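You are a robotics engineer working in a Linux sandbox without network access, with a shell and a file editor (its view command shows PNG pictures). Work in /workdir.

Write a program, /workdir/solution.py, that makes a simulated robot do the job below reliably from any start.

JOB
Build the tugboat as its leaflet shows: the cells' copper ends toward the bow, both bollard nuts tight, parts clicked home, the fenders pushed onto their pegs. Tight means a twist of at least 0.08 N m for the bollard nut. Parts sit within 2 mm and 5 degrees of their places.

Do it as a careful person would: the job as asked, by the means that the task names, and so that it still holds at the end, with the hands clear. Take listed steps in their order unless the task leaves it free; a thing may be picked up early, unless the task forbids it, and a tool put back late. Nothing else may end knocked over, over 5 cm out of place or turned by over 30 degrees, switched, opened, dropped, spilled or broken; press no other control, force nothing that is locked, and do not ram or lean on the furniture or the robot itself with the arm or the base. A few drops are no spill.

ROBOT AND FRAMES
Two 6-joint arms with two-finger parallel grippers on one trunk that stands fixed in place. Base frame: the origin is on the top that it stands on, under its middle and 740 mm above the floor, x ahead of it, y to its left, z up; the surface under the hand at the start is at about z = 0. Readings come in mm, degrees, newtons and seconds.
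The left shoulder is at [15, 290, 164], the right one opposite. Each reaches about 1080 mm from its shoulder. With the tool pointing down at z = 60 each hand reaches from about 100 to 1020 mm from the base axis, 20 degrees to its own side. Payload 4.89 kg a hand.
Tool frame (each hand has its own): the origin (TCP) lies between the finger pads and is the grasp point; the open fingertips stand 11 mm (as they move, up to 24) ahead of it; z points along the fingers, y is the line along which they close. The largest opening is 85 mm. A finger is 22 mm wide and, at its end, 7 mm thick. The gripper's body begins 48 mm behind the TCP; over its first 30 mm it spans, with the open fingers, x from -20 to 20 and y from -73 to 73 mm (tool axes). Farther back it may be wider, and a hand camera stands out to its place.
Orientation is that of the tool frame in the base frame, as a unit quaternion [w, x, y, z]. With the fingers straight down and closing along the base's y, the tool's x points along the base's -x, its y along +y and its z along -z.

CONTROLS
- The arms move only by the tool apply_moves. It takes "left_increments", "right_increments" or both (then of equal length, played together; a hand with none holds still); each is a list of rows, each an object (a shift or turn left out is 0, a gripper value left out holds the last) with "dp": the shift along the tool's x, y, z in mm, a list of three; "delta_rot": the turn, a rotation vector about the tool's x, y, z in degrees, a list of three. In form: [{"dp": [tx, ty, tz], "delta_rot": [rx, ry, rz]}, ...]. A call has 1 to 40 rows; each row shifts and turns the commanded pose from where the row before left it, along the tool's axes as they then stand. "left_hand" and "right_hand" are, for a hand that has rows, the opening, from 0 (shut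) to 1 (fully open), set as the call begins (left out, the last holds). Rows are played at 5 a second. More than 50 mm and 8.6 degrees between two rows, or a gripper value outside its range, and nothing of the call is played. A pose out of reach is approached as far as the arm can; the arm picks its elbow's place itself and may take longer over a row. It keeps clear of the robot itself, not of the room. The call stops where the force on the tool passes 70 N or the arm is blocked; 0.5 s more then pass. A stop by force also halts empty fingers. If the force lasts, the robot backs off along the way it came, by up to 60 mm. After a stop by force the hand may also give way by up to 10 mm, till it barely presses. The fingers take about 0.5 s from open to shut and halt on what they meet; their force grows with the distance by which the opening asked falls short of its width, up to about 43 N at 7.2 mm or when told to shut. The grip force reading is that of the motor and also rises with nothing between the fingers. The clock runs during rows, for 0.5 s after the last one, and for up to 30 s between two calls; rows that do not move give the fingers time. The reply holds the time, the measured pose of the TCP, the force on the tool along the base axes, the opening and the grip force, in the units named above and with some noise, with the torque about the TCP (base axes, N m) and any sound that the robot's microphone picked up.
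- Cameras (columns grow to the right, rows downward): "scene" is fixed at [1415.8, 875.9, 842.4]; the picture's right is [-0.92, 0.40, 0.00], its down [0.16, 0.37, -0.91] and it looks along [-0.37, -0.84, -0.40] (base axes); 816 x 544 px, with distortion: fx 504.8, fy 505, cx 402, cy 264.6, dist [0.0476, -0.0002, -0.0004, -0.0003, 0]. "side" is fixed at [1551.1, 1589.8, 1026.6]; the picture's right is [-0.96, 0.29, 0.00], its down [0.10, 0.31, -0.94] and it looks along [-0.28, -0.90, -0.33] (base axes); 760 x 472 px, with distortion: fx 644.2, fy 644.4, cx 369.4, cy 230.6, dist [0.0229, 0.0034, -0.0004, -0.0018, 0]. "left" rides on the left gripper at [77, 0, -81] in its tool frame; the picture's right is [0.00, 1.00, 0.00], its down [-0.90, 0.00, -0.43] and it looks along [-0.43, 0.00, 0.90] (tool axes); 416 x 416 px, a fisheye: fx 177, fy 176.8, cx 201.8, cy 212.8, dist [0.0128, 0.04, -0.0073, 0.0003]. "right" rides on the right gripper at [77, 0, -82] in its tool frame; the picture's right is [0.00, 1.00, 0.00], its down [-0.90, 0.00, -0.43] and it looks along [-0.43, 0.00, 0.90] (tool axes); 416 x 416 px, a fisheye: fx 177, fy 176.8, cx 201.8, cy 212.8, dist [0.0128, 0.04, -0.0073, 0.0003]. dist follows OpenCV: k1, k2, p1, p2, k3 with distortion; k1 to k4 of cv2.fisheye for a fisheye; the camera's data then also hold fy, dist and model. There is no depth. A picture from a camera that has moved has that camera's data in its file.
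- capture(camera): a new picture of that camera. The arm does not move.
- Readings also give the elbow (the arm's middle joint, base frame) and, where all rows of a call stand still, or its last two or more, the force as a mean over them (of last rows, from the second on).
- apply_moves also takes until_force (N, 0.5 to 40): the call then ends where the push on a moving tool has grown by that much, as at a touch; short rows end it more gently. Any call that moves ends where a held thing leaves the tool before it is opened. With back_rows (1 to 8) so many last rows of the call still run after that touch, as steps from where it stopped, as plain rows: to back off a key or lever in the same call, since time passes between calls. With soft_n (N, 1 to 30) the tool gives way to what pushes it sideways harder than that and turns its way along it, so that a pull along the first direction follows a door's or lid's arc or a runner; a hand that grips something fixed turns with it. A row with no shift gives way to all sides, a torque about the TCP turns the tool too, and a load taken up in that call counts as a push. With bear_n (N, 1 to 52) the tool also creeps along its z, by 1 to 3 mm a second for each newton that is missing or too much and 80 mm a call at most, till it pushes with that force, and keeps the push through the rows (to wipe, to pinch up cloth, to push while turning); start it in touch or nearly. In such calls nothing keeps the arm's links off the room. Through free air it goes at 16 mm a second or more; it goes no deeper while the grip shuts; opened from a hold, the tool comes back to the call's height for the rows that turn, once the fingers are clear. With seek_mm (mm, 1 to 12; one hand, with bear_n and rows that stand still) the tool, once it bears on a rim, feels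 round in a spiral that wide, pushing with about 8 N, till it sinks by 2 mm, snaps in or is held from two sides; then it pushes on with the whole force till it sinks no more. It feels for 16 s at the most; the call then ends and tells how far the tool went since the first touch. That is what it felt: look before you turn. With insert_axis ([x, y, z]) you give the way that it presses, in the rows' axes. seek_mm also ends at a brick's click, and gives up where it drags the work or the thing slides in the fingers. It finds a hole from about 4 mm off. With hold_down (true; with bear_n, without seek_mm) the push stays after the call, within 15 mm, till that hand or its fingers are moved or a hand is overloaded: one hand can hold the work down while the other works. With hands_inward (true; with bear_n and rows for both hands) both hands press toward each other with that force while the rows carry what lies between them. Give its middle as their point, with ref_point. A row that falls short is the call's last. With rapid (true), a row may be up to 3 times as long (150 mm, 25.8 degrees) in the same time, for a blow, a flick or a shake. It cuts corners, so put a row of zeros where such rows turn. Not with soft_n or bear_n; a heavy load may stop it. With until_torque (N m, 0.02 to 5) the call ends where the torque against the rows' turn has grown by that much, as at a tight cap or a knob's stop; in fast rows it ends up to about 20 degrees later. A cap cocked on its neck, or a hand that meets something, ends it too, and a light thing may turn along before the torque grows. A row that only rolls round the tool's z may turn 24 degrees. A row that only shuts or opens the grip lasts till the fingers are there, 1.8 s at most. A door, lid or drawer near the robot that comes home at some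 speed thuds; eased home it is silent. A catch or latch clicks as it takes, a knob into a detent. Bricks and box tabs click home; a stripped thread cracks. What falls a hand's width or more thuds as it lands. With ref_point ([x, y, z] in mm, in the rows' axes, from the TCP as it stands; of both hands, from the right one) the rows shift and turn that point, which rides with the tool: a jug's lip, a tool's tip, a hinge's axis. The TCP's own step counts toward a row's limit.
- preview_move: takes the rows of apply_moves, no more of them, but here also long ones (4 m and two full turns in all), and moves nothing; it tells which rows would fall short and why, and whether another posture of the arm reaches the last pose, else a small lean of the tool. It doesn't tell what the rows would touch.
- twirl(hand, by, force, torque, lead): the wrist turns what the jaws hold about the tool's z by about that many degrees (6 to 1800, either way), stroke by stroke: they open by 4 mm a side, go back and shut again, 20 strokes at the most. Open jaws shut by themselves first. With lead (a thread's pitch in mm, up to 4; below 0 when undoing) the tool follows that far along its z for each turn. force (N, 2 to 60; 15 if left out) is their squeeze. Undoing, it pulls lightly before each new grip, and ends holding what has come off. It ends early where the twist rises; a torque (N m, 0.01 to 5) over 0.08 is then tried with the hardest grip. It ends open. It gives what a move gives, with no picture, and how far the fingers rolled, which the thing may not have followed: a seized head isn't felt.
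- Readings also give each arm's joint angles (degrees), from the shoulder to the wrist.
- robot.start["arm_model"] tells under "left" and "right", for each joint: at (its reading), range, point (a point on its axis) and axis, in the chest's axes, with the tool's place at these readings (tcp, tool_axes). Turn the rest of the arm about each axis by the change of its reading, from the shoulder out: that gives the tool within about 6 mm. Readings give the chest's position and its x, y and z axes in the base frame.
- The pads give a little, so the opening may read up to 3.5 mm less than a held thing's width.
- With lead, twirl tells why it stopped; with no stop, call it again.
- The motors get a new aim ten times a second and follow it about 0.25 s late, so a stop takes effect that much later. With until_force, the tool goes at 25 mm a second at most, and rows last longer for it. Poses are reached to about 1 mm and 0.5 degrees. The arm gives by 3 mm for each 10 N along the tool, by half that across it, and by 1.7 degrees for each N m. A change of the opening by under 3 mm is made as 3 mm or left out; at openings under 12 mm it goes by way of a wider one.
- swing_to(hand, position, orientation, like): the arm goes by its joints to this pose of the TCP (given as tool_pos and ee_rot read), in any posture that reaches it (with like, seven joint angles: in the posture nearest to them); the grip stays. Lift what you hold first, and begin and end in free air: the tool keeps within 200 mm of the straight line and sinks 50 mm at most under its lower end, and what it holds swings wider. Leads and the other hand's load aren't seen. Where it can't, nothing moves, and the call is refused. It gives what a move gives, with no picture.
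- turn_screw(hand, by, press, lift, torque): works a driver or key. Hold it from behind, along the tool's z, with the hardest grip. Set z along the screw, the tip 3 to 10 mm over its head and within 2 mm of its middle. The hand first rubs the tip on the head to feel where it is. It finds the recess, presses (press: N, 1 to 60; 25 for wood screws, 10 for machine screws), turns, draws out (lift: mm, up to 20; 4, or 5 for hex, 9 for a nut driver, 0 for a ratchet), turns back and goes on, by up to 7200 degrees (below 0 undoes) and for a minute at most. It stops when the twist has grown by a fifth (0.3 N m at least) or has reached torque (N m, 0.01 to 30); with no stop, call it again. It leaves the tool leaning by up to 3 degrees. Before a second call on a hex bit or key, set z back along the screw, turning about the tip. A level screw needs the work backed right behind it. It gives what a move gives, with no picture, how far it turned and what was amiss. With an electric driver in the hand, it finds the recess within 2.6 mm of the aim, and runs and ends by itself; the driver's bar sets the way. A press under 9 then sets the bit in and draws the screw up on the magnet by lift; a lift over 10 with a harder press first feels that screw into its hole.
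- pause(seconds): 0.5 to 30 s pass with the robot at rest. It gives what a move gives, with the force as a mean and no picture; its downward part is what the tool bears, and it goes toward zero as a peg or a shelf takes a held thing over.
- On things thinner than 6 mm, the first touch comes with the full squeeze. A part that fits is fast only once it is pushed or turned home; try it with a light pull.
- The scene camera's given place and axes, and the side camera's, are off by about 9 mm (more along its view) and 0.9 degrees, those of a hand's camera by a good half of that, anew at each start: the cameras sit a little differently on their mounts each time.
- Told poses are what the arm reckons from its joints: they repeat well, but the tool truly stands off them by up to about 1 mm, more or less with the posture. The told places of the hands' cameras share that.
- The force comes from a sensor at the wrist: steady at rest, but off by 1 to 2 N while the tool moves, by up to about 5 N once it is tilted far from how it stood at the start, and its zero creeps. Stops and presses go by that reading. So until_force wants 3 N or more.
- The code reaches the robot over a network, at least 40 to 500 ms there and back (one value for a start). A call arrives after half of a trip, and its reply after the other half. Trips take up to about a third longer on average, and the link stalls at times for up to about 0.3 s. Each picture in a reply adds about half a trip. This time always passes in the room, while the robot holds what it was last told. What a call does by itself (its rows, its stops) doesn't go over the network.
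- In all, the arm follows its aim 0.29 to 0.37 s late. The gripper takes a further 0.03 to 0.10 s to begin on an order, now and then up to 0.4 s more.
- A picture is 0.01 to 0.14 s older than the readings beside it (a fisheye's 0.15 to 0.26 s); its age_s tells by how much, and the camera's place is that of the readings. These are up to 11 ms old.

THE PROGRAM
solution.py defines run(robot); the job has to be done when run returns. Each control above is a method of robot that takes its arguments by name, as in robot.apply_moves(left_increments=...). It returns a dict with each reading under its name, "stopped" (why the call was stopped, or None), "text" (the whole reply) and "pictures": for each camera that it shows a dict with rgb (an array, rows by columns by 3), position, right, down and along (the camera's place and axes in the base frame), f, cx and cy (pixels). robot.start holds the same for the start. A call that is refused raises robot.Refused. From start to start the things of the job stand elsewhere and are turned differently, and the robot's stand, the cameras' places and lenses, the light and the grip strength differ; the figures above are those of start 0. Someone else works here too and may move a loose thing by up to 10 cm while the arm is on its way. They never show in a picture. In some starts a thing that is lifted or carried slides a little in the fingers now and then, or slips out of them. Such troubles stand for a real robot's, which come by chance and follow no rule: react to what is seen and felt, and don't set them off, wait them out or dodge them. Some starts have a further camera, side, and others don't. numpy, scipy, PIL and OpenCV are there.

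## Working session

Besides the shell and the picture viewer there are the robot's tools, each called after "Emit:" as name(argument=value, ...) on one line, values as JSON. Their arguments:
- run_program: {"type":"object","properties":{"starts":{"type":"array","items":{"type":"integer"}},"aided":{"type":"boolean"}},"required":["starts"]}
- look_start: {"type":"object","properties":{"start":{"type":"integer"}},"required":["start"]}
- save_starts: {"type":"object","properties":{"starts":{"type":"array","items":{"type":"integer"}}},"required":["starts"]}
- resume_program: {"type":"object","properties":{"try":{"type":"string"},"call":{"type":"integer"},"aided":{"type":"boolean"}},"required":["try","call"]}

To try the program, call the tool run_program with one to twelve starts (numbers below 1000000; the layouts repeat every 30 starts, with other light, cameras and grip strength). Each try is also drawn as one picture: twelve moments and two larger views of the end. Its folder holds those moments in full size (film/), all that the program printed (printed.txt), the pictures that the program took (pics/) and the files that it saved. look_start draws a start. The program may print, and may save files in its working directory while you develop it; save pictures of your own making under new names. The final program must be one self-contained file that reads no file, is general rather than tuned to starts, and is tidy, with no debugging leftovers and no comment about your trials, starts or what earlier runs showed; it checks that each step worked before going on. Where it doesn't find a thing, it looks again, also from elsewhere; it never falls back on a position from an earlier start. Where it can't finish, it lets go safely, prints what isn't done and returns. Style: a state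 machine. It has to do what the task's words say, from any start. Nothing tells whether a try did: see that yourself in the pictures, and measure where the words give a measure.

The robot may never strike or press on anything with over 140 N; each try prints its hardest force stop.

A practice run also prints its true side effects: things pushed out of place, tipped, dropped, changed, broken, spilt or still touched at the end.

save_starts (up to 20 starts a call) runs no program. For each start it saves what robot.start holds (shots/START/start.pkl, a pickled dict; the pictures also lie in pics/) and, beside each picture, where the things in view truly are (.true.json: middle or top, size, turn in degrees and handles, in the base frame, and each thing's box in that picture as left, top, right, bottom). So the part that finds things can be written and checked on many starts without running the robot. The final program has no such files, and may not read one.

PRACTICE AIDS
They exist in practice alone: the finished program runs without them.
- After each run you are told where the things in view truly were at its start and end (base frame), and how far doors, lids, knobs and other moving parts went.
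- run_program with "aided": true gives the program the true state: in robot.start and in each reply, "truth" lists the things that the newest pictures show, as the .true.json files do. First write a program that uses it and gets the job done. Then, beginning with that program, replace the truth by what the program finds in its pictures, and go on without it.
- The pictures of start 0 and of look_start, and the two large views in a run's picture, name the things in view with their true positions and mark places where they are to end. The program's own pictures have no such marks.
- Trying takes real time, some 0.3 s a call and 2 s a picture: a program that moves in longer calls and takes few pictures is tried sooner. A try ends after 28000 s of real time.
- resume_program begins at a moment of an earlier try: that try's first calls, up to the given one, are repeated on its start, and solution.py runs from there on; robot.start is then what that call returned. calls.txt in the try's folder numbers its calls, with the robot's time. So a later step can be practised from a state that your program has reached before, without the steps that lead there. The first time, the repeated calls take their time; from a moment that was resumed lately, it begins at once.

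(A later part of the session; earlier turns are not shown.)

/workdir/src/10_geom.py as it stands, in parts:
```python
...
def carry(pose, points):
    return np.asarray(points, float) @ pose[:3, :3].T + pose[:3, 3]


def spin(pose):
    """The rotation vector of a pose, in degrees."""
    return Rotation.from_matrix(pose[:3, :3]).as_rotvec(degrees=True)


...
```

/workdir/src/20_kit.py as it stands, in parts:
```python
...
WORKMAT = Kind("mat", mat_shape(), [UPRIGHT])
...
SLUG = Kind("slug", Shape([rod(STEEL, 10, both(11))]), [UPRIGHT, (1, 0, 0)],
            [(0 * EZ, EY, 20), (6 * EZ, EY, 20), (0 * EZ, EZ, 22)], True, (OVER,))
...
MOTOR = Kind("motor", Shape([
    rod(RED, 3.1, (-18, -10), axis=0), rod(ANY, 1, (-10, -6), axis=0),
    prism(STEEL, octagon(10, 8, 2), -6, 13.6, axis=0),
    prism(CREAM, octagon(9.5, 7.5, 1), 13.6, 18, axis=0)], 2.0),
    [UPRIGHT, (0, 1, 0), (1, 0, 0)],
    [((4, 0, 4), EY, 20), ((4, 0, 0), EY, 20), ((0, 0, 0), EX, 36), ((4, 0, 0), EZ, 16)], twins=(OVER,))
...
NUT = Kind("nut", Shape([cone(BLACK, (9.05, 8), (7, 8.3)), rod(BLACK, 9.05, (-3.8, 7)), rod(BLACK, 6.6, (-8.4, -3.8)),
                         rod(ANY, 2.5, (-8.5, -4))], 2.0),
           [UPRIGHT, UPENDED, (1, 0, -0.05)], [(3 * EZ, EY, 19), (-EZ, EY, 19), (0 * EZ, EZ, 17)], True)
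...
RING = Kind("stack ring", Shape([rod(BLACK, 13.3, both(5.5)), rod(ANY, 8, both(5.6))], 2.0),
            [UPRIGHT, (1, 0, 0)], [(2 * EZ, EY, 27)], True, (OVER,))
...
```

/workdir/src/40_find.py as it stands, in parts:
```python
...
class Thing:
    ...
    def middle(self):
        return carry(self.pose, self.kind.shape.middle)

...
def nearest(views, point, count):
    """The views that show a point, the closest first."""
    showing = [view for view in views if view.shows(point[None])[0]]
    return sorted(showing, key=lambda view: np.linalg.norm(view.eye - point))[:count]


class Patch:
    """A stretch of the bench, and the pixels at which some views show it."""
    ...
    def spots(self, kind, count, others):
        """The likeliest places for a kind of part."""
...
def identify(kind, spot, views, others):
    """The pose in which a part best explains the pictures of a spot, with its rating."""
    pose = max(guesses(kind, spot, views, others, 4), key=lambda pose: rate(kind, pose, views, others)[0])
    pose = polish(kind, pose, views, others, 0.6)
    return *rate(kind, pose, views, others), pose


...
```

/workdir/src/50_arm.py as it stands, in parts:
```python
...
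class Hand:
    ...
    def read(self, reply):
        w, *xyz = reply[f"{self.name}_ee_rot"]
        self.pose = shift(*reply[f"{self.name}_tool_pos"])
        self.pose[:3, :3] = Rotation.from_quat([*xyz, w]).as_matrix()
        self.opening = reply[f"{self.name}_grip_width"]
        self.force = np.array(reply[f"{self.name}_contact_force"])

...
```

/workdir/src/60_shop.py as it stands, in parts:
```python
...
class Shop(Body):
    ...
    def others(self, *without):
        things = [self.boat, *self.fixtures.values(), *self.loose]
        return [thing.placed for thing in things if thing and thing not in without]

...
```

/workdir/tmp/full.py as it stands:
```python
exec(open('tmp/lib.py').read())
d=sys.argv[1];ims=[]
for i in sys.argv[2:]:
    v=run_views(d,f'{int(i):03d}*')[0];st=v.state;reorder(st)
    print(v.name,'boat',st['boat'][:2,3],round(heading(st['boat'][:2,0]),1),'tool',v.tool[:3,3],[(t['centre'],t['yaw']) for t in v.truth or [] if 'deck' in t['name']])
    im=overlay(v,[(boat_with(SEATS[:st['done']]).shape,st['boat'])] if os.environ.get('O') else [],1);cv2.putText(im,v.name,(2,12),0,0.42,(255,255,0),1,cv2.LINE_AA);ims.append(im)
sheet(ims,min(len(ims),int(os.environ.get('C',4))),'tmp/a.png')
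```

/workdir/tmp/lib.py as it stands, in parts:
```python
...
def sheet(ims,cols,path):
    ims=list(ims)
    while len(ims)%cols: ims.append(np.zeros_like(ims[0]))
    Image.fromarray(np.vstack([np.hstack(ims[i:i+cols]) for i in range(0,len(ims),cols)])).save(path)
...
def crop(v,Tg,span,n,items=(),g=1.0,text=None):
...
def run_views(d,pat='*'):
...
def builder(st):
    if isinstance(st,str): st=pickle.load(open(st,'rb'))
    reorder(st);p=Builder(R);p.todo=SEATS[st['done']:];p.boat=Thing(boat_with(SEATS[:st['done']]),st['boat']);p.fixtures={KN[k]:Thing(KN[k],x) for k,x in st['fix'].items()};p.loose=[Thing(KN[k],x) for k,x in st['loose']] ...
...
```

```bash
cd /workdir; export OMP_NUM_THREADS=1 OPENBLAS_NUM_THREADS=1; sed -n 120,275p src/40_find.py; head -40 runs/025_start44/trace.txt | cut -c1-200
```

```text
        spots = []
        while len(spots) < count and merit.max() > -0.8:
            spots.append(self.points[merit.argmax()])
            merit[np.linalg.norm((self.points - spots[-1])[:, :2], axis=1) < max(kind.shape.radius, 18)] = -9
        return spots


def rate(kind, pose, views, others):
    """What the pictures say for a part that lies so, and that as a share of the most they could."""
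    total, most = scores(kind.shape, pose, views, others=others)
    total = total[0] - most * unrest(kind, others)(pose, np.zeros((1, 6)))[0]
    return total, total / (most + 20)


def polish(kind, pose, views, others, rough=1.0):
    spread = rough * np.array([2.5, 2.5, 2.5, 8, 8, 8]) * np.repeat([1, min(1, 25 / kind.shape.radius)], 3)
    return climb(kind.shape, pose, views, spread, others, cost=unrest(kind, others))


def guesses(kind, spot, views, others, kept):
    """Unlike poses in which a part may lie at a spot, each drawn onto the pictures."""
    reach = 6 + 0.3 * min(kind.shape.radius, 50)
    ticks = np.linspace(-reach, reach, 9)
    steps = np.array(list(itertools.product(ticks, ticks, (0,), (0,), (0,), (-10, 0, 10))))
    around = spot + np.insert(circle((0, 0), 0.6 * kind.shape.radius, 8), 2, 0, axis=1)
    levels = np.unique(np.round(np.quantile(ground(around, others)[0], (0.15, 0.85)) / 4.5) * 4.5)
    trials = []
    for rest, level in itertools.product(restings(kind), levels):
        pose = shift(*spot[:2], level) @ rest
        total, _ = scores(kind.shape, pose, views[:3], steps, others)
        trials.append((total.max(), nudge(pose, steps[total.argmax()], carry(pose, kind.shape.middle))))
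    picked = []
    for _, pose in sorted(trials, key=lambda trial: -trial[0]):
        if len(picked) < kept and all(mismatch(kind, pose, other) > 25 for other in picked):
            picked.append(pose)
    return [polish(kind, pose, views, others) for pose in picked]


def identify(kind, spot, views, others):
    """The pose in which a part best explains the pictures of a spot, with its rating."""
    pose = max(guesses(kind, spot, views, others, 4), key=lambda pose: rate(kind, pose, views, others)[0])
    pose = polish(kind, pose, views, others, 0.6)
    return *rate(kind, pose, views, others), pose


def recognise(kinds, spot, views, others):
    """Which of some kinds best explains the pictures of a spot: its share, and the thing."""
    finds = [(identify(kind, spot, views, others), kind) for kind in kinds]
    (_, share, pose), kind = max(finds, key=lambda find: find[0][0])
    return share, Thing(kind, pose)


def scrutinise(thing, views, others):
    """How a thing lies, from close views: its edges have to fit and its faces to be evenly coloured."""
    kind = thing.kind
    poses = [polish(kind, pose, views, others, 0.6) for pose in guesses(kind, thing.middle * (1, 1, 0), views, others, 14)]
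    poses.append(thing.pose)
    totals = np.array([rate(kind, pose, views, others)[0] for pose in poses])
    blotches = np.array([blotchiness(kind.shape, pose, views, thing.middle, 1.4 * kind.shape.radius, others)
                         for pose in poses])
    return poses[np.argmax(totals / totals.max() - 5 * blotches / len(views))]


def search(wanted, patch, others):
    """The likeliest things on a patch, up to the wanted number of each kind."""
    finds, tried = [], []

    def best(least):
        things = []
        for share, thing in sorted(finds, key=lambda find: -find[0]):
            room = sum(other.kind is thing.kind for other in things) < wanted[thing.kind]
            if share > least and room and not any(thing.overlaps(other) for other in things):
                things.append(thing)
        return things

    total = sum(wanted.values())
    ranked = itertools.zip_longest(*(patch.spots(kind, total + 4, others) for kind in wanted))
    for spot in (spot for rank in ranked for spot in rank if spot is not None):
        views = nearest(patch.views, spot, 4)
        if len(best(1.8 * SURE)) < total and len(views) > 1 and all(np.linalg.norm(spot - s) > 12 for s in tried):
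            tried.append(spot)
            finds.append(recognise(wanted, spot, views, others))
    return best(0.6 * SURE)


def take_stock(wanted, patch, mat, others):
    """Search the rack, then group by group, so that each find explains its part of the pictures."""
    racked = []
    for slot in RACK:
        views = nearest(patch.views, (mat @ slot)[:3, 3], 4)
        pose = climb(FENDER.shape, mat @ slot, views, (1, 1, 1, 3, 3, 3), others)
        racked.append((rate(FENDER, pose, views, others)[1], pose))
    racked = sorted(racked, key=lambda find: -find[0])[:wanted[FENDER]]
    things = [Thing(FENDER, pose) for share, pose in racked if share > SURE]
    wanted = wanted - Counter({FENDER: len(things)})
    for group in ALIKE:
        known = others + [thing.placed for thing in things]
        things += search({kind: wanted[kind] for kind in group if wanted[kind]}, patch, known)
    return things


def level_out(thing, views, others):
    """The exact pose of a thing. One that lies nearly flat on level ground lies quite flat."""
    kind, pose = thing.kind, fit(thing.kind.shape, thing.pose, views, (1, 1, 1, 3, 3, 3), others)
    points = carry(pose, kind.shape.corners)
    levels, _ = ground(points, others)
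    for guise, down in itertools.product(guises(kind, pose), unit(np.array(kind.downs, float))):
        below = guise[:3, :3] @ down
        if angle(below, -EZ) < 4.5 and np.ptp(levels) < 1 and abs(points[:, 2].min() - levels[0]) < 2.5:
            pose = nudge(guise, np.r_[0, 0, 0, np.degrees(np.cross(below, -EZ))], thing.middle)
            pose = raised(pose, levels[0] - carry(pose, kind.shape.corners)[:, 2].min())
            return fit(kind.shape, pose, views, (1, 1, 0.1, 0.1, 0.1, 3), others)
    return pose


def balance(views, mat):
    """Learn a camera's colour cast from the green of the mat."""
    points = carry(mat, [(x, y, 0) for x in range(-140, 141, 10) for y in range(-300, 301, 10)])
    colours = np.concatenate([sample(view.smooth, view.pixels(points[view.shows(points)])) for view in views])
    tints = colours / (colours.mean(1, keepdims=True) + 1)
    tint = np.median(tints, axis=0)
    tint = np.median(tints[np.linalg.norm(tints - tint, axis=1) < 0.1], axis=0)
    views[0].camera.cast = tint / tint.mean() / MAT_TINT
    for view in views:
        vars(view).pop("colours", None)


def find_boat(kind, patch, others):
    """The pose of the boat, which stands level on the mat somewhere on a patch, or None."""
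    steps = np.array(list(itertools.product(range(-40, 41, 10), range(-40, 41, 10), (0,), (0,), (0,), (-10, 0, 10))))
    shape, trials, views = kind.shape, [], patch.views
    for spot, yaw in itertools.product(patch.spots(kind, 3, others), range(0, 360, 30)):
        pose = shift(*spot[:2], MAT_TOP) @ turn(EZ, yaw)
        total, _ = scores(shape, pose, views, steps, others)
        trials.append((total.max(), nudge(pose, steps[total.argmax()], carry(pose, shape.middle))))
    finds = []
    for _, pose in sorted(trials, key=lambda trial: -trial[0])[:4]:
        for reach in (15, 6):
            pose = climb(shape, pose, views, reach * np.array([1, 1, 0, 0, 0, 0.4]), others)
        total, most = scores(shape, pose, views, others=others)
        finds.append((total[0], total[0] > 0.42 * most, pose))
    _, sure, pose = max(finds, key=lambda find: find[0], default=(0, False, None))
    return pose if sure else None


def find_fixtures(hull, views):
    """The poses of the bench's front edge, the mat and the leaflet, sought round the hull."""
    others = [(HULL.shape, hull)]
    x, y = hull[:2, 3]
    for kind, pose, spread in ((WORKMAT, shift(x + 62, y, MAT_TOP), (20, 20, 0, 0, 0, 2)),
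                               (BENCHTOP, shift(x + 260, y), (40, 0, 0, 0, 0, 2)),
                               (LEAFLET, shift(x - 135, y / 2), (20, 50, 0, 0, 0, 4))):
        for rough in (1, 1, 0.4):
            pose = climb(kind.shape, pose, views, rough * np.array(spread), others)
        others.append((kind.shape, pose))
    return others
  wake>find_hull v0 cpu0 
  find_hull>calibrate v0 cpu10 
  calibrate>survey v4 cpu10 leaflet [306.9 -15.9] -5.6
  survey>choose v18 cpu53 
== 0 forward slug call 79 t132
  examine>choose v36 cpu4 motor [498.9 177.5  13.9] up [0.06, -1.0, -0.01] dtrue [  75.1 -493.5    3.1] tilt 0
== 0 forward slug call 86 t173
  examine>pick v39 cpu2 slug [ 622.5 -224.8   20. ] up [-0.0, -0.0, 1.0] dtrue [ 0.5 -0.2 -0. ] tilt 0
    feel6 r at [ 620.1 -224.2   46. ] F[-0.4 -0.7 -0.8] w32.4  
    grip 0 -> w19.7 at [ 620.1 -224.2   46.2] F[-0.3 -0.6  0. ]
  pick>route v42 cpu6 r tilt 8 yaw 159 load [-0.9  0.  26.3] ry [180.   0.  12.]
  align>insert v44 cpu2 r tilt 7 yaw -92 load [-0.9 -0.  26.3] slip 0.07/0.25 [-0.7 -0.   1.1] [ 0.  -0.1  0. ] boat [457.9  -9.6] 90.4 dtrue [-0.  -0.1 -0.5]
    feel4.0 r err [-0.2  0.3 -0.7] F[ 0.8 -0.3  0.4] w19.7 row 4 (right hand): TOUCH 
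    bear30.0 r err [ 0.1 -0.4 -0.9] F[-6.4 -5.7 29.2] w19.7  
    ease r err [ 0.4 -0.7 -0.8] F[-0.1 -3.8 12.7] w19.7  
    ease r err [ 0.3 -0.4 -0.7] F[ 0.4 -0.2  3.8] w19.7  
    bear50.0 r err [ 1.1 -1.  -4.4] F[-9.  -5.6 49.1] w19.7  
    ease r err [ 1.2 -1.2 -4.2] F[ 0.5 -2.2 18.4] w19.7  
    ease r err [ 0.8 -0.7 -4.1] F[ 3.  -0.6  7.1] w19.7  
    ease r err [ 0.8 -0.5 -3.9] F[3.  0.4 2.9] w19.7  
  insert>check v46 cpu0 
  check>judge v46 cpu2 off [-0.1  0.  -1. ] 0.39 free [ 0.1  0.2 -0.7] ang 5 0.39 boat [457.9  -8.2] 90.1 true [-0.8 -0.3 -0.3]
    feel4.0 r at [457.7  57.9  60.7] F[ 0.  -0.3  0.7] w0.0 row 5 (right hand): TOUCH 
    bear50.0 r at [458.6  58.4  60.4] F[-9.4 -7.3 50.8] w0.0  
  press>check v48 cpu0 
  check>judge v48 cpu2 off [-0.1  0.  -0.7] 0.36 free [-0.9  0.2 -0.8] ang 1 0.47 boat [458.6  -7.4] 89.9 true [-0.6 -0.3 -0.3]
== 1 aft slug call 134 t275
  survey>choose v50 cpu47 
== 1 aft slug call 172 t324
  survey>choose v68 cpu58 
== 1 aft slug call 210 t403
  survey>choose v86 cpu48 
== 1 aft slug call 248 t480
  survey>choose v104 cpu51 
== 1 aft slug call 286 t557
  survey>choose v122 cpu57 
== 1 aft slug call 324 t636
  examine>choose v140 cpu3 motor [497.  175.9  20.5] up [0.12, -0.14, 0.98] dtrue [  77.  -491.9   -3.5] tilt 0
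== 1 aft slug call 328 t674
  survey>choose v142 cpu49 
```

```bash
cd /workdir; cat src/30_view.py
```

```text
# ---------------------------------------------------------------------------------------------
# Pictures, and fitting shapes to them
# ---------------------------------------------------------------------------------------------

# How the paints look under neutral light. A colour is given by its redness, its yellowness and its
# brightness against the surroundings; a paint by streaks: share, both ends, spread of tint and light.
LOOKS = {
    MAT: [(0.85, (-0.14, 0.09, -0.05), (-0.16, 0.09, 0.05), 0.018, 0.12),
          (0.15, (-0.09, 0.16, -0.1), (-0.2, 0.08, -0.3), 0.03, 0.25)],
    BENCH: [(0.7, (-0.01, 0.04, -0.05), (-0.02, 0.02, 0.08), 0.017, 0.12),
            (0.3, (-0.02, 0, -0.05), (0.08, 0.17, 0), 0.025, 0.18)],
    WHITE: [(0.5, (0, 0.05, 0.2), (0, 0, 0.9), 0.025, 0.2),
            (0.5, (0.06, 0.12, 0.3), (-0.05, 0.12, -0.3), 0.03, 0.2)],
    BLACK: [(0.6, (0.06, 0.07, -1.1), (0.02, 0.03, -0.5), 0.025, 0.35),
            (0.3, (-0.07, 0.08, -1.4), (-0.03, 0.07, -0.3), 0.08, 0.2),
            (0.15, (0.03, 0.05, -0.4), (0, 0.02, 0.5), 0.025, 0.3)],
    YELLOW: [(0.8, (0, 0.35, 0.3), (0.32, 1.11, -0.2), 0.045, 0.32),
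             (0.2, (-0.02, 0.08, 0.6), (0, 0.35, 0.3), 0.04, 0.3)],
    RED: [(1, (0.33, 0.22, -0.1), (1.37, 0.66, -0.12), 0.04, 0.3)],
    GREEN: [(1, (-0.3, 0.15, -0.09), (-0.75, 0.22, -0.35), 0.055, 0.3)],
    COPPER: [(1, (0.08, 0.28, -0.1), (0.64, 0.92, -0.36), 0.057, 0.33)],
    TAN: [(0.3, (0, 0, 0.55), (0, 0.2, 0.25), 0.03, 0.2),
          (0.7, (-0.04, 0.17, 0.2), (0.35, 0.6, -0.05), 0.03, 0.25)],
    STEEL: [(0.4, (0, 0, 0.9), (0.05, 0.1, 0), 0.03, 0.25),
            (0.6, (-0.19, 0.09, -0.65), (0.03, 0.05, -0.2), 0.035, 0.25)],
    BLUE: [(1, (-0.03, -0.2, 0.3), (-0.5, -1.17, -0.54), 0.045, 0.35)],
    CREAM: [(1, (-0.01, 0.04, 0.7), (0.02, 0.22, -0.3), 0.04, 0.2)],
    GREY: [(1, (0.01, 0.02, 0.6), (0.02, 0.04, -0.2), 0.025, 0.25)],
    WOOD: [(1, (0.2, 0.2, 0.1), (0.9, 0.7, -0.2), 0.15, 0.35)],
}
MAT_TINT = np.array([0.95, 1.11, 0.94])
COLOUR_AXES = (np.linspace(-1.5, 2.0, 141), np.linspace(-1.6, 1.3, 88), np.linspace(-1.8, 1.2, 16))


def streak(colours, start, end, tint, light):
    """The density, at these colours, of a paint that lies between two colours."""
    spread = np.array([tint, tint, light])
    way, off = np.subtract(end, start) / spread, (colours - start) / spread
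    off = off - np.clip(off @ way / (way @ way), 0, 1)[:, None] * way
    return (1 + (off ** 2).sum(1) / 6) ** -4.5 / spread.prod() / (1 + np.linalg.norm(way) / 2.7)


@functools.lru_cache(maxsize=None)
def densities():
    """For each paint, how common each colour is on it."""
    grid = np.stack(np.meshgrid(*COLOUR_AXES, indexing="ij"), -1).reshape(-1, 3)
    table = np.full((NOTHING + 1, len(grid)), 0.02, np.float32)
    for paint, streaks in LOOKS.items():
        table[paint] += sum(share * streak(grid, *rest) for share, *rest in streaks)
    table[ANY], table[NOTHING] = table[WHITE:ANY].max(0), table[:ANY].mean(0)
    return table


def sample(image, uv):
    """Bilinear values of an image at any array of pixel places."""
    flat = np.asarray(uv, np.float32).reshape(-1, 2)
    count = len(flat)
    rows = np.resize(flat, (count // 1024 + 1, 1024, 2)) if count else np.zeros((1, 1, 2), np.float32)
    values = cv2.remap(image, rows, None, cv2.INTER_LINEAR, borderMode=cv2.BORDER_REPLICATE)
    return values.reshape(-1, *image.shape[2:])[:count].reshape(*np.shape(uv)[:-1], *image.shape[2:])


def sureness(strength):
    return strength ** 2 / (strength ** 2 + 0.07 ** 2)


@dataclass(eq=False)
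class Camera:
    """What has been learnt about a hand camera: how it sits on its mount, and its colour cast."""
    mount: np.ndarray = field(default_factory=lambda: np.eye(4))
    cast: np.ndarray = field(default_factory=lambda: np.ones(3))


class View:
    """A picture from a hand camera, with the place it was taken from."""

    FIELD = 63.0
    WAYS = 8

    def __init__(self, picture, camera, tool, opening):
        self.rgb = np.asarray(picture["rgb"], np.uint8)
        self.focal = np.array([picture["f"], picture["fy"]])
        self.centre = np.array([picture["cx"], picture["cy"]])
        self.bend = np.array(picture["dist"], float)
        self.told = shift(*picture["position"])
        axes = np.column_stack([picture[key] for key in ("right", "down", "along")])
        self.told[:3, :3] = Rotation.from_matrix(axes).as_matrix()
        self.camera, self.tool, self.opening = camera, tool, round(min(opening, WIDEST))
        self.smooth = cv2.GaussianBlur(self.rgb.astype(np.float32), (0, 0), 0.6)
        self.level = cv2.GaussianBlur(self.smooth.mean(2), (0, 0), 2.0) + 25
        self.carried = [(gripper(self.opening, 0.5), tool)]
        self.layers, self.drawn = {}, None

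    @property
    def pose(self):
        return self.told @ self.camera.mount

    @property
    def eye(self):
        return self.pose[:3, 3]

    def _bent(self, theta):
        k, t2 = self.bend, theta * theta
        return theta * (1 + t2 * (k[0] + t2 * (k[1] + t2 * (k[2] + t2 * k[3]))))

    def pixels(self, points):
        pose = self.pose
        local = (points - pose[:3, 3]) @ pose[:3, :3]
        out = np.maximum(np.hypot(local[..., 0], local[..., 1]), 1e-9)
        scale = self._bent(np.minimum(np.arctan2(out, local[..., 2]), 1.6)) / out
        return local[..., :2] * scale[..., None] * self.focal + self.centre

    def flow(self, points):
        """The pixels of points, and how these move with each axis of space."""
        uv = self.pixels(points + np.vstack([np.zeros(3), 0.2 * np.eye(3)])[:, None])
        return uv[0], ((uv[1:] - uv[0]) / 0.2).transpose(1, 2, 0)

    def shows(self, points):
        """Which points lie in the lens's field and are not behind the gripper."""
        pose = self.pose
        inside = unit(points - pose[:3, 3]) @ pose[:3, 2] > np.cos(np.radians(self.FIELD))
        inside[inside] = ~hidden(points[inside], pose[:3, 3], *self.carried[0])
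        return inside

    def features(self):
        """Redness, yellowness and brightness against the surroundings, for each pixel."""
        whiteness = np.clip((self.smooth.min(2, keepdims=True) - 215) / 35, 0, 1)
        rgb = self.smooth / (self.camera.cast.astype(np.float32) ** (1 - whiteness))
        grey = rgb.mean(2) + 8
        small = cv2.resize(np.minimum(grey, 255).astype(np.uint8), None, fx=0.25, fy=0.25)
        around = cv2.resize(cv2.medianBlur(small, 21), grey.shape[::-1])
        brightness = np.log(grey / np.maximum(around, 8)) + 0.35 * whiteness[..., 0] ** 2
        red, green, blue = rgb.transpose(2, 0, 1)
        return (red - green) / grey, ((red + green) / 2 - blue) / grey, brightness

    def colours(self):
        """Each pixel's column in the table of densities."""
        index = 0
        for values, axis in zip(self.features(), COLOUR_AXES):
            cell = np.clip(np.rint((values - axis[0]) / (axis[1] - axis[0])), 0, len(axis) - 1)
            index = index * len(axis) + cell.astype(np.int32)
        return index.ravel()

    def ridges(self):
        """For each of a few directions and each pixel, how surely an edge is crossed there."""
        du, dv = (cv2.Sobel(self.smooth, cv2.CV_32F, *d, scale=0.125) for d in ((1, 0), (0, 1)))
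        uu, uv, vv = ((a * b).sum(2) for a, b in ((du, du), (du, dv), (dv, dv)))
        maps = []
        for c, s in circle((0, 0), 1, 2 * self.WAYS)[:self.WAYS].astype(np.float32):
            over = np.maximum(c * c * uu + 2 * c * s * uv + s * s * vv, 0)
            steep = np.sqrt(over) - 0.8 * np.sqrt(np.maximum(uu + vv - over, 0))
            maps.append((255 * sureness(np.maximum(steep, 0) / self.level)).astype(np.uint8).ravel())
        return np.array(maps)

    def rays(self):
        """The directions, in the camera's frame, of every other pixel of every other row."""
        v, u = np.mgrid[:self.level.shape[0]:2, :self.level.shape[1]:2] + 0.5
        flat = (np.column_stack([u.ravel(), v.ravel()]) - self.centre) / self.focal
        thetas = np.linspace(0, 1.5, 100)
        theta = np.interp(np.linalg.norm(flat, axis=1), self._bent(thetas), thetas)[:, None]
        return np.hstack([unit(flat) * np.sin(theta), np.cos(theta)]).astype(np.float32)

    def backdrop(self, others):
        """For each pixel, how far off the known (shape, pose) pairs are, and their paint."""
        others = [*others, *self.carried]
        keys = [(shape, (inverse(pose) @ self.pose).tobytes()) for shape, pose in others]
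        if self.drawn is None or self.drawn[0] != keys:
            depths, paints = np.full(len(self.rays), np.inf, np.float32), np.full(len(self.rays), NOTHING, np.uint8)
            for key, (shape, pose) in zip(keys, others):
                if key not in self.layers:
                    depth, paint = sight(np.zeros(3), self.rays, [(shape, inverse(self.pose) @ pose)])
                    met = np.flatnonzero(np.isfinite(depth)).astype(np.int32)
                    self.layers[key] = met, depth[met].astype(np.float32), paint[met].astype(np.uint8)
                met, depth, paint = self.layers[key]
                first = depth < depths[met]
                depths[met[first]], paints[met[first]] = depth[first], paint[first]
            rows, columns = self.level.shape
            self.drawn = keys, *(a.reshape(rows // 2, columns // 2).repeat(2, 0).repeat(2, 1).ravel()
                                 for a in (depths, paints))
        return self.drawn[1:]

    def sees(self, points, others):
        """Which points are shown and not behind any of the known things."""
        depths = self.backdrop(others)[0][self.cells(self.pixels(points))]
        return self.shows(points) & (depths > np.linalg.norm(points - self.eye, axis=1) - 4)

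    def odds(self, paints, cells, others):
        """How much the pixels speak for these paints rather than for what is known to be there."""
        table, colours = densities(), self.colours[cells]
        otherwise = 0.7 * table[self.backdrop(others)[1][cells], colours] + 0.3 * table[NOTHING, colours]
        return np.log(np.minimum(table[paints, colours] / otherwise, 12) + 0.1)

    def cells(self, uv):
        """Flat indices of the nearest pixels."""
        rows, columns = self.level.shape
        whole = (uv + 0.5).astype(np.int32)
        return np.clip(whole[..., 1], 0, rows - 1) * columns + np.clip(whole[..., 0], 0, columns - 1)

    def find_edges(self, uv, across, reach):
        """How far along its normal the picture's edge lies from each pixel, and how sure that is."""
        steps = np.arange(-reach - 1.5, reach + 1.6, 0.5)
        places = uv[:, None] + across[:, None] * steps[:, None]
        beside = np.column_stack([across[:, 1], -across[:, 0]])[:, None]
        left, middle, right = (sample(self.smooth, places + k * beside) for k in (-1, 0, 1))
        profile = (left + 2 * middle + right) / 4
        over = np.linalg.norm(profile[:, 4:] - profile[:, :-4], axis=-1) / 2
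        steep = np.maximum(over - 0.3 * np.linalg.norm(right - left, axis=-1)[:, 2:-2], 0)
        peak = (steep[:, 1:-1] >= steep[:, :-2]) & (steep[:, 1:-1] > steep[:, 2:])
        strength = steep[:, 1:-1] / sample(self.level, uv)[:, None]
        merit = peak * np.sqrt(strength) * np.exp(-0.5 * (steps[3:-3] / (0.7 * reach)) ** 2)
        best, rows = merit.argmax(1), np.arange(len(uv))
        before, at, after = (steep[rows, best + k] for k in range(3))
        fine = 0.5 * (before - after) / np.minimum(before - 2 * at + after, -1e-6)
        return steps[best + 3] + 0.5 * np.clip(fine, -1, 1), peak[rows, best] * sureness(strength[rows, best])


def sight(eye, rays, others):
    """How far each ray goes before it meets one of some (shape, pose) pairs, and the paint there."""
    depths, paints = np.full(len(rays), np.inf), np.full(len(rays), NOTHING)
    for shape, pose in others:
        middle = carry(pose, shape.middle) - eye
        near = np.flatnonzero(middle @ middle - np.maximum(rays @ middle, 0) ** 2 < shape.radius ** 2)
        if len(near):
            depth, paint = shape.cast(carry(inverse(pose), eye), rays[near] @ pose[:3, :3])
            first = depth < depths[near]
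            depths[near[first]], paints[near[first]] = depth[first], paint[first]
    return depths, paints


def hidden(points, eye, shape, pose):
    return sight(eye, unit(points - eye), [(shape, pose)])[0] < np.linalg.norm(points - eye, axis=1) - 1.5


class Outline:
    """The edge points of a placed shape that a view shows."""

    def __init__(self, shape, pose, view, others=()):
        eye = carry(inverse(pose), view.eye)
        points, ways = shape.edges(eye)
        beside = np.cross(ways, unit(points - eye))
        both_sides = points + 0.45 * unit(beside) * np.array([1, -1])[:, None, None]
        depth, paints = (a.reshape(2, -1) for a in shape.cast(eye, unit(both_sides.reshape(-1, 3) - eye)))
        seen = depth.max(0) > np.linalg.norm(points - eye, axis=1) - 0.7
        seen &= np.linalg.norm(beside, axis=1) > 0.25
        seen[seen] = view.sees(carry(pose, points[seen]), others)
        self.index = np.flatnonzero(seen)
        self.points = carry(pose, points[seen])
        self.uv, self.flow = view.flow(self.points)
        way = np.einsum("nij,nj->ni", self.flow, ways[seen] @ pose[:3, :3].T)
        self.length = np.linalg.norm(way, axis=1) * shape.spacing
        self.across = unit(way[:, ::-1] * (1, -1))
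        self.contrast = paints[0, seen] != paints[1, seen]

    def equations(self, view, reach, about):
        """Rows, pixel errors and weights that tie a small motion about a point to the picture."""
        error, sure = view.find_edges(self.uv, self.across, reach)
        gradient = np.einsum("ni,nij->nj", self.across, self.flow)
        rows = np.hstack([gradient, np.radians(np.cross(self.points - about, gradient))])
        return rows, error, sure * np.where(self.contrast, 1.0, 0.35) / (1 + (error / (0.3 * reach)) ** 2)


def displaced(uv, flow, levers, steps):
    """The pixels of points after each of many small motions."""
    motion = np.concatenate([flow, np.radians(np.cross(levers[:, None], flow))], axis=2)
    moves = steps.astype(np.float32) @ motion.reshape(-1, 6).T.astype(np.float32)
    return uv.astype(np.float32) + moves.reshape(len(steps), -1, 2)


def scores(shape, pose, views, steps=np.zeros((1, 6)), others=()):
    """How well the pictures bear out a shape after each small step, and the most they could."""
    about = carry(pose, shape.middle)
    total, most = np.zeros(len(steps)), 0.0
    for view in views:
        edge = Outline(shape, pose, view, others)
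        cells = view.cells(displaced(edge.uv, edge.flow, edge.points - about, steps))
        way = np.rint(np.arctan2(edge.across[:, 1], edge.across[:, 0]) / np.pi * view.WAYS).astype(int)
        weight, bar = edge.length * np.where(edge.contrast, 1, 0.5), np.where(edge.contrast, 0.4, 0.25)
        total += (view.ridges[way % view.WAYS, cells] / np.float32(255) - bar) @ weight
        most += (1 - bar) @ weight

        eye = carry(inverse(pose), view.eye)
        skin = shape.skin[((eye - shape.skin[:, :3]) * shape.skin[:, 3:6]).sum(1) > 0]
        thinning = 1 + len(skin) // 400
        skin = skin[::thinning]
        points = carry(pose, skin[:, :3])
        seen = view.sees(points, others) & ~hidden(points, view.eye, shape, pose) & (skin[:, 7] != ANY)
        skin, points = skin[seen], points[seen]
        uv, flow = view.flow(points)
        normals = skin[:, 3:6] @ pose[:3, :3].T
        pixels = np.abs((np.cross(flow[:, 0], flow[:, 1]) * normals).sum(1)) * skin[:, 6] * thinning
        cells = view.cells(displaced(uv, flow, points - about, steps))
        pixels *= min(0.1, 0.3 * edge.length.sum() / (pixels.sum() + 1))
        total += view.odds(skin[:, 7].astype(int), cells, others) @ pixels
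        most += 2 * pixels[view.backdrop(others)[1][view.cells(uv)] != skin[:, 7]].sum()
    return total, most


def blotchiness(shape, pose, views, middle, reach, others):
    """How uneven the pictures' colours are within each face of a placed shape, and in the ground round it."""
    disc = np.array([uv for uv in itertools.product(np.linspace(-reach, reach, 64), repeat=2) if np.hypot(*uv) < reach])
    total = 0.0
    for view in views:
        sideways = unit(np.cross(middle - view.eye, view.pose[:3, 1]))
        points = middle + disc @ np.array([sideways, np.cross(unit(middle - view.eye), sideways)])
        points = points[view.shows(points)]
        uv, eye, rays = view.pixels(points), carry(inverse(pose), view.eye), unit(points - view.eye) @ pose[:3, :3]
        behind, labels = (layer[view.cells(uv)] for layer in view.backdrop(others))
        depths, labels = shape.cast(eye, rays)[0], labels.astype(int)
        met = depths < behind + 4
        labels[met] = NOTHING + 1 + shape.faces(eye + rays[met] * depths[met, None])
        colours = np.log(sample(view.smooth, uv) + 15)
        colours += 6 * (colours - colours.mean(1, keepdims=True))
        means = np.column_stack([np.bincount(labels, channel) / np.bincount(labels).clip(1) for channel in colours.T])
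        total += np.log(np.linalg.norm(colours - means[labels], axis=1).sum() + 1)
    return total


def fit(shape, pose, views, slack, others=(), reaches=(2.5, 2, 1.5), axes=np.eye(3)):
    """Draw a pose onto the pictures' edges. Slack is how far it may go along and about the axes."""
    frame = np.kron(np.eye(2), axes)
    prior = frame @ np.diag(3 / np.square(slack)) @ frame.T
    gone = np.zeros(6)
    for reach in reaches:
        about = carry(pose, shape.middle)
        normal, pull = prior.copy(), -prior @ gone
        for view in views:
            rows, error, weight = Outline(shape, pose, view, others).equations(view, reach, about)
            normal += (rows.T * weight) @ rows
            pull += rows.T @ (weight * error)
        step = np.linalg.solve(normal, pull)
        pose, gone = nudge(pose, step, about), gone + step
    return pose


def climb(shape, pose, views, spread, others=(), rounds=5, cost=None, axes=np.eye(3)):
    """Search round a pose, ever more finely, for the one that the pictures bear out best."""
    dice = np.random.default_rng(0)
    for level in range(rounds):
        throws = dice.normal(size=(400, 6)) * (dice.random((400, 6)) < 0.7) * np.sign(spread)
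        throws[0] = 0
        steps = (throws * spread * 0.65 ** level) @ np.kron(np.eye(2), axes.T)
        total, most = scores(shape, pose, views, steps, others)
        if cost:
            total = total - most * cost(pose, steps)
        best = np.argsort(-total)[:8]
        alike = best[(np.abs(throws[best] - throws[best[0]]) <= 1.5).all(1)]
        pose = nudge(pose, steps[alike].mean(0), carry(pose, shape.middle))
    return pose


def calibrate(shape, pose, views):
    """Correct a camera's mount from its views of a standing thing, and return that thing's pose."""
    camera, about = views[0].camera, carry(pose, shape.middle)
    slack = np.array([20, 20, 0.3, 0.02, 0.02, 10, 6, 6, 6, 1, 1, 1])
    marks = shape.corners[::20]
    seen = [climb(shape, pose, [view], [8, 8, 5, 1, 1, 1.5], rounds=7) for view in views]
    pixels = np.array([view.pixels(carry(place, marks)) for view, place in zip(views, seen)])

    def misses(step):
        camera.mount = nudge(np.eye(4), step[6:], np.zeros(3))
        points = carry(nudge(pose, step[:6], about), marks)
        return np.append(np.array([view.pixels(points) for view in views]) - pixels, step / slack)

    gone = least_squares(misses, np.zeros(12), loss="soft_l1", x_scale=slack).x
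    misses(gone)
    pose = nudge(pose, gone[:6], about)
    prior = np.diag(3 / slack ** 2)
    for reach in (4, 3, 2.5, 2, 2, 1.5, 1.5):
        about = carry(pose, shape.middle)
        normal, pull = prior.copy(), -prior @ gone
        for view in views:
            rows, error, weight = Outline(shape, pose, view).equations(view, reach, about)
            from_eye = rows[:, 3:] + np.radians(np.cross(about - view.eye, rows[:, :3]))
            rows = np.hstack([rows, -rows[:, :3] @ view.pose[:3, :3], -from_eye @ view.pose[:3, :3]])
            normal += (rows.T * weight) @ rows
            pull += rows.T @ (weight * error)
        step = np.linalg.solve(normal, pull)
        pose, gone = nudge(pose, step[:6], about), gone + step
        camera.mount = camera.mount @ nudge(np.eye(4), step[6:], np.zeros(3))
    return pose
```

```bash
cd /workdir; export OMP_NUM_THREADS=1 OPENBLAS_NUM_THREADS=1; cat > tmp/t12.py <<'E'
exec(open('tmp/lib.py').read())
d='025_start44';V=[v for v in run_views(d) if 50<=int(v.name[1:4])<68]
p=builder(V[0].state);mat=p.fixtures[WORKMAT].pose;others=p.others(*p.loose)
print(mat[:3,3],spin(mat))
T=np.array([435,-352,10.])
patch=Patch(V,mat[:2,3]+(10,0),(200,480),others)
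N=nearest(V,T,6);print([(v.name,np.linalg.norm(v.eye-T).round()) for v in N])
for k in (SLUG,MOTOR,NUT,RING):
    sp=patch.spots(k,30,others);print(k.name,[i for i,s in enumerate(sp) if np.linalg.norm((s-T)[:2])<15],len(sp))
    r=identify(k,T*(1,1,0),N[:4],others);print('   ',r[:2],carry(r[2],k.shape.middle),r[2][2,:3])
print([(t.kind.name,t.middle.round()) for t in builder(run_views(d,'068*')[0].state).loose])
sheet([crop(v,T,90,200,[],0.8,v.name) for v in N],6,'tmp/a.png')
E
timeout 500 python tmp/t12.py
```

```text
[519.29  -9.66   9.  ] [ 0.    0.   -0.15]
[('v056_r_survey', np.float64(209.0)), ('v055_r_survey', np.float64(222.0)), ('v057_r_survey', np.float64(223.0)), ('v054_r_survey', np.float64(237.0)), ('v058_r_survey', np.float64(295.0))]
slug [] 30
    (np.float64(76.59166490801668), np.float64(0.15997570294702151)) [ 434.7  -351.55    9.72] [-1.    0.02 -0.  ]
motor [] 30
    (np.float64(-28.28568408742505), np.float64(-0.032405109999823246)) [ 432.77 -348.92   17.93] [-1.   -0.    0.01]
nut [] 30
    (np.float64(54.04067273885615), np.float64(0.11336828630994382)) [ 433.63 -354.5     9.73] [-0.99  0.12  0.05]
stack ring [] 30
    (np.float64(76.9010847315307), np.float64(0.13711178370797153)) [ 435.05 -350.7    12.63] [-0.98  0.21 -0.01]
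[('fender', array([ 410., -205.,   27.])), ('fender', array([ 410., -265.,   27.])), ('fender', array([ 458., -205.,   26.])), ('fender', array([ 459., -265.,   27.])), ('deck', array([609., -13.,  27.])), ('cabin', array([416., 247.,  29.])), ('roof', array([524., 242.,  18.])), ('smokestack', array([585., 154.,  31.])), ('wheelhouse', array([490., 168.,  26.])), ('cell', array([ 623., -171.,   16.])), ('cell', array([ 508., -174.,   16.])), ('winch', array([694., 301.,  13.])), ('mast', array([646., 316.,  10.])), ('stack ring', array([434., 316.,  12.])), ('nut', array([641., 265.,  17.])), ('nut', array([569., 308.,  17.])), ('motor', array([ 574., -315.,   16.]))]
```

View /workdir/tmp/a.png

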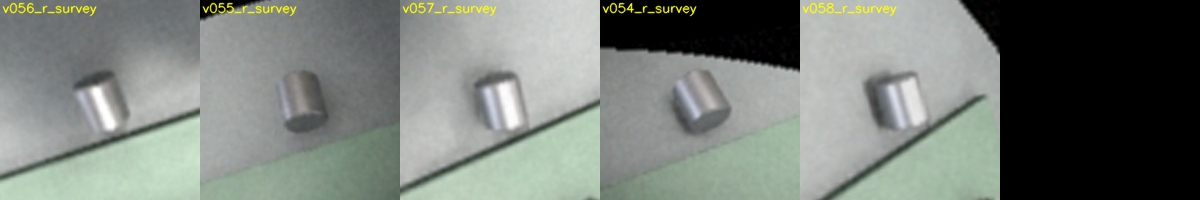

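```bash
cd /workdir; awk '/^== 3 /,/^== 7 /' runs/025_start46/trace.txt | grep -v "ease" | cut -c1-215 | tail -n 75
```

```text
== 3 starboard cell call 265 t462
  examine>pick v82 cpu3 cell [ 521.4 -295.6   16.1] up [-1.0, 0.0, 0.0] dtrue [-0.4  0.6 -0.1] tilt 11
    feel6 r at [ 522.6 -298.1   37.9] F[-0.4 -0.2  0.7] w26.5  
    grip 0 -> w14.1 at [ 522.5 -298.2   37.8] F[-0.2 -0.1  0.7]
  pick>route v85 cpu2 r tilt 8 yaw 113 load [ 0.3  0.  21.9] ry [ 119.   -0. -135.]
  align>insert v87 cpu3 r tilt 8 yaw 89 load [ 0.3 -0.  21.9] slip 0.09/0.84 [-0.2  0.  -0.2] [ 0.  -4.3 -0. ] boat [462.9  -8.4] 89.2 dtrue [-0.2  0.8  0.3]
    feel4.0 r err [-0.3  0.4  5.6] F[-0.4 -0.7 -1.1] w14.1 row 5 (right hand): TOUCH 
    bear30.0 r err [ 0.4 -0.  -2.4] F[-7.8 -3.7 24.7] w14.1  {'heard': 'snap'}
  insert>check v89 cpu0 
  check>judge v89 cpu2 off [ 0.1 -0.   0.4] 0.83 free [ 0.3 -0.   0.7] ang 1 0.83 boat [462.8  -8.3] 89.0 true [ 0.1  0.5 -0.1]
== 4 motor call 302 t521
  examine>pick v91 cpu4 motor [ 510.9 -187.6   17. ] up [-0.0, 0.0, 1.0] dtrue [-0.9 -0.4  0. ] tilt 0
    feel6 r at [ 508.4 -190.5   40.3] F[-0.1 -0.2  0.4] w31.9  
    grip 0 -> w19.9 at [ 508.4 -190.6   40.4] F[-0.1 -0.4  0.5]
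  pick>route v94 cpu1 r tilt 0 yaw -132 load [ 4.   0.  23.4] ry [  0. 180.   0.]
  align>insert v96 cpu2 r tilt 0 yaw 89 load [ 4.   0.  23.4] slip 0.02/0.39 [-0.1 -0.   0.2] [-0.   2.1 -0. ] boat [462.9  -8.9] 89.0 dtrue [0.2 0.8 0.1]
    feel4.0 r err [-0.3 -0.6  4.8] F[-0.2  0.3  1.1] w19.9 row 3 (right hand): TOUCH 
    bear30.0 r err [-0.  -0.3  4.2] F[-7.1 -2.4 28.4] w19.9  
    bear30.0seek r err [ 2.   0.4 -0.5] F[-0.5 -0.8  1.5] w19.9 row 7 (right hand): it sank and bears again, or is held from two sides; the commanded pose is now the measured one {'the right tool went since the firs
  insert>check v98 cpu0 
  check>judge v98 cpu2 off [-0.2 -0.  -0.7] 0.48 free [-0.4 -0.4 -1. ] ang 2 0.50 boat [462.5  -6.5] 88.9 true [-0.5  1.   0.2]
== 5 deck call 341 t598
  examine>pick v100 cpu4 deck [611.1 -11.4  25.7] up [-0.0, -0.0, 1.0] dtrue [-1.1  1.4  0.3] tilt 0
    feel6 r at [611.6 -12.   44.4] F[-0.1  0.   0.3] w60.5  
    grip 0 -> w48.1 at [611.8 -12.1  45.2] F[ 0.4 -0.7  0.2]
  pick>route v103 cpu1 r tilt 0 yaw -90 load [ 0.5  0.  19.6] ry [180.   0.   0.]
  align>insert v105 cpu3 r tilt 0 yaw -91 load [ 0.5  0.  19.6] slip 0.01/0.72 [0.1 0.  0. ] [-0. -0. -0.] boat [463.4  -6.3] 89.1 dtrue [ 1.8  0.  -0.8]
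    feel4.0 r err [-0.7 -0.2 13.9] F[-0.2 -0.3 -0.2] w48.1 row 4 (right hand): TOUCH 
    bear30.0 r err [ 0.2 -0.4  7.2] F[-5.  -0.5 30.1] w48.1  
    bear50.0 r err [ 0.2 -0.6  7.2] F[-9.4 -3.8 49. ] w48.1  
  insert>check v107 cpu0 
  check>judge v107 cpu1 off [-0.1 -0.2  4.7] 0.88 free [ 0.2 -0.9  7. ] ang 4 0.94 boat [463.5  -6.8] 89.0 true [ 1.6 -0.5  8. ]
    feel4.0 r at [463.7  -8.9  97.6] F[0.  0.1 1.4] w0.0 row 5 (right hand): TOUCH 
    bear50.0 r at [464.2  -8.2  97.1] F[-8.9 -3.1 50.4] w0.0  
  press>check v109 cpu0 
  check>judge v109 cpu1 off [-0.1 -0.3  5.1] 0.91 free [ 0.1 -0.9  6.9] ang 4 0.94 boat [464.2  -6.6] 89.1 true [ 1.3 -0.8  8. ]
    feel4.0 r at [464.1  -8.   97.8] F[-0.3 -0.3  1.3] w0.0 row 5 (right hand): TOUCH 
    bear50.0 r at [464.7  -7.6  96.9] F[-8.6 -3.7 50. ] w0.0  
  press>check v111 cpu0 
  check>judge v111 cpu1 off [-0.1 -0.3  5.2] 0.91 free [ 0.1 -0.8  6.7] ang 4 0.94 boat [464.9  -6.3] 89.1 true [ 2.  -0.1  8. ]
  examine>pick v113 cpu4 deck [464.4 -25.   58.7] up [0.01, 0.0, 1.0] dtrue [ 0.6 19.   7.3] tilt 5
    feel6 r at [464.3 -23.9  83.4] F[ 0.4 -0.2  1.4] w60.1 row 4 (right hand): TOUCH 
  pick TROUBLE Trouble('the fingers met something over the deck') t723 v116
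  recover>choose v117 cpu0 
== 5 deck call 413 t725
  examine>hunt v117 cpu1 deck [468.  -12.1  20.6] up [0.06, -0.06, 1.0] dtrue [-2.   6.1 45.4] tilt 5
  hunt>examine v120 cpu2 deck [466.6  -7.8  64.9] up [-0.06, 0.06, 1.0] dtrue [-0.6  1.8  1.1] tilt 5
  examine>judge v124 cpu3 deck [465.4  -8.3  60.8] up [-0.02, -0.02, 1.0] dtrue [0.6 2.3 5.2] tilt 5
== 6 bow nut call 433 t754
  examine>pick v127 cpu2 nut [633.7 222.3  17.4] up [-0.0, 0.0, 1.0] dtrue [0.3 0.7 0.6] tilt 0
    feel6 l at [634.1 221.8  38.6] F[-0.5  0.   0.3] w31.3  
    grip 0 -> w18.9 at [633.5 222.6  38. ] F[-0.6  0.4  0.5]
  pick>route v130 cpu1 l tilt 0 yaw 11 load [-0.3  0.  20.6] ry [180.   0.   0.]
  align>insert v132 cpu1 l tilt 0 yaw 78 load [-0.3  0.  20.6] slip 0.05/0.14 [ 0.2 -0.   1. ] [-0.  -7.8  0. ] boat [463.2  -6.8] 88.4 dtrue [-0.  -0.4 -0.4]
    feel4.0 l err [-0.2  0.4  7.9] F[-1.2  0.4  0.6] w18.5 row 4 (left hand): TOUCH 
    bear5 l err [-0.1 -0.2  4.9] F[-1.6  0.9  5.6] w18.5  
  insert>start_nut v134 cpu0 
    twirl l err [-0.2 -0.9  3.6] F[-1.1  0.1  0.6] w28.3  {'fingers rolled': 450.0, 'strokes': 4}
  start_nut>tighten v134 cpu0 
    feel4.0 r at [460.6 -79.1  93.8] F[ 0.3 -0.2  2.7] w0.0 row 2 (right hand): TOUCH 
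    bear10 r at [461.  -79.2  93.6] F[-2.5 -1.  11.6] w0.0  
    twirl l err [-0.2 -1.1  4.1] F[-1.  -0.1  0.6] w28.8 the twist at the wrist rose to the torque asked for {'fingers rolled': 977.0, 'strokes': 8}
  tighten>check v134 cpu0 
  check>judge v134 cpu1 off [-0.3  0.1  1.3] 0.48 free [-0.7  0.3  1.5] ang 5 0.49 boat [465.4  -7.2] 88.7 true [0.2 0.5 1.5]
== 7 stern nut call 475 t926
```

```bash
cd /workdir; export OMP_NUM_THREADS=1 OPENBLAS_NUM_THREADS=1; awk '/^== 2 /,/^== 3 /' runs/025_start46/trace.txt | grep -v "ease" | cut -c1-215 | tail -n 30;  timeout 100 python tmp/full.py 025_start46 98 99 105 106 107 108 125 126
```

```text
== 2 port cell call 185 t334
  examine>pick v58 cpu3 cell [ 438.2 -364.     7.1] up [-1.0, 0.0, -0.0] dtrue [-0.2  0.  -0.1] tilt 135
  pick>examine v61 cpu0 
  examine>hunt v62 cpu2 cell [ 432.9 -339.5    7.1] up [-1.0, 0.03, -0.0] dtrue [88.1 44.5  8.9] tilt 11
  hunt>examine v65 cpu1 cell [ 321.8 -367.5    7. ] up [-1.0, 0.02, 0.01] dtrue [-0.8  0.5  0. ] tilt 140
  examine>pick v69 cpu2 cell [ 321.5 -367.     7.1] up [-1.0, -0.0, 0.0] dtrue [-0.5  0.  -0.1] tilt 140
    feel6 r at [ 322.5 -366.1   28.9] F[ 0.1 -0.6  0.8] w26.0  
    grip 0 -> w14.1 at [ 322.5 -366.1   29. ] F[ 0.2 -0.5  0.8]
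  pick>route v71 cpu2 r tilt 15 yaw -127 load [ 4.1  0.  21.6] ry [143.   0. 110.]
    feel3.5 r at [ 573.6 -183.9   37.9] F[ 0.2 -0.4  0.9] w14.1  
  lay_down>examine v73 cpu1 
  examine>pick v73 cpu3 cell [ 573.  -185.4   16.1] up [-1.0, -0.0, 0.0] dtrue [-1.   0.4 -0.1] tilt 132
    feel6 r at [ 572.9 -186.    36.1] F[-0.2 -0.1  0.6] w26.5  
    grip 0 -> w14.1 at [ 573.7 -185.6   35.9] F[0.1 0.2 0.6]
  pick>route v76 cpu1 r tilt 0 yaw 90 load [ 0.1  0.  19.8] ry [  0. -90.   0.]
  align>insert v78 cpu3 r tilt 0 yaw 89 load [ 0.1 -0.  19.8] slip 0.05/0.81 [0.2 0.  0.2] [ 0.   4.3 -0. ] boat [462.1  -8.5] 89.1 dtrue [-0.3  0.5 -0. ]
    feel4.0 r err [-0.1 -0.3  4.6] F[ 0.   0.6 -2. ] w14.1 row 5 (right hand): TOUCH 
    bear30.0 r err [ 0.3 -0.2 -1.1] F[-7.7 -3.8 26.7] w14.1  {'heard': 'snap'}
  insert>check v80 cpu0 
  check>judge v80 cpu2 off [ 0.1 -0.1  0.8] 0.77 free [-0.2 -0.2  0.8] ang 3 0.78 boat [462.9  -8.4] 89.3 true [-0.3  0.6 -0.1]
== 3 starboard cell call 265 t462
v098_r_check boat [462.85  -8.91] 89.0 tool [461.6 -82.7  88.1] [([610.0, -10.0, 26.0], 90.0)]
v099_r_check boat [462.85  -8.91] 89.0 tool [462.1 -83.1  86.8] [([610.0, -10.0, 26.0], 90.0)]
v105_r_align boat [462.47  -6.51] 88.9 tool [572.  -11.5 146.8] [([572.0, -9.0, 127.0], 89.0)]
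v106_r_align boat [463.32  -6.33] 89.1 tool [463.9  -8.4 100.7] [([464.0, -6.0, 82.0], 89.0)]
v107_r_check boat [463.41  -6.33] 89.1 tool [462.   -4.7 155.4] [([464.0, -7.0, 66.0], 89.0)]
v108_r_check boat [463.41  -6.33] 89.1 tool [462.4 -11.5 154.7] [([464.0, -7.0, 66.0], 89.0)]
v125_r_examine boat [464.92  -6.29] 89.1 tool [494.3  -7.3 196.3] [([466.0, -6.0, 66.0], 89.0)]
v126_r_examine boat [464.92  -6.29] 89.1 tool [459.2  37.6 192.5] [([466.0, -6.0, 66.0], 89.0)]
```

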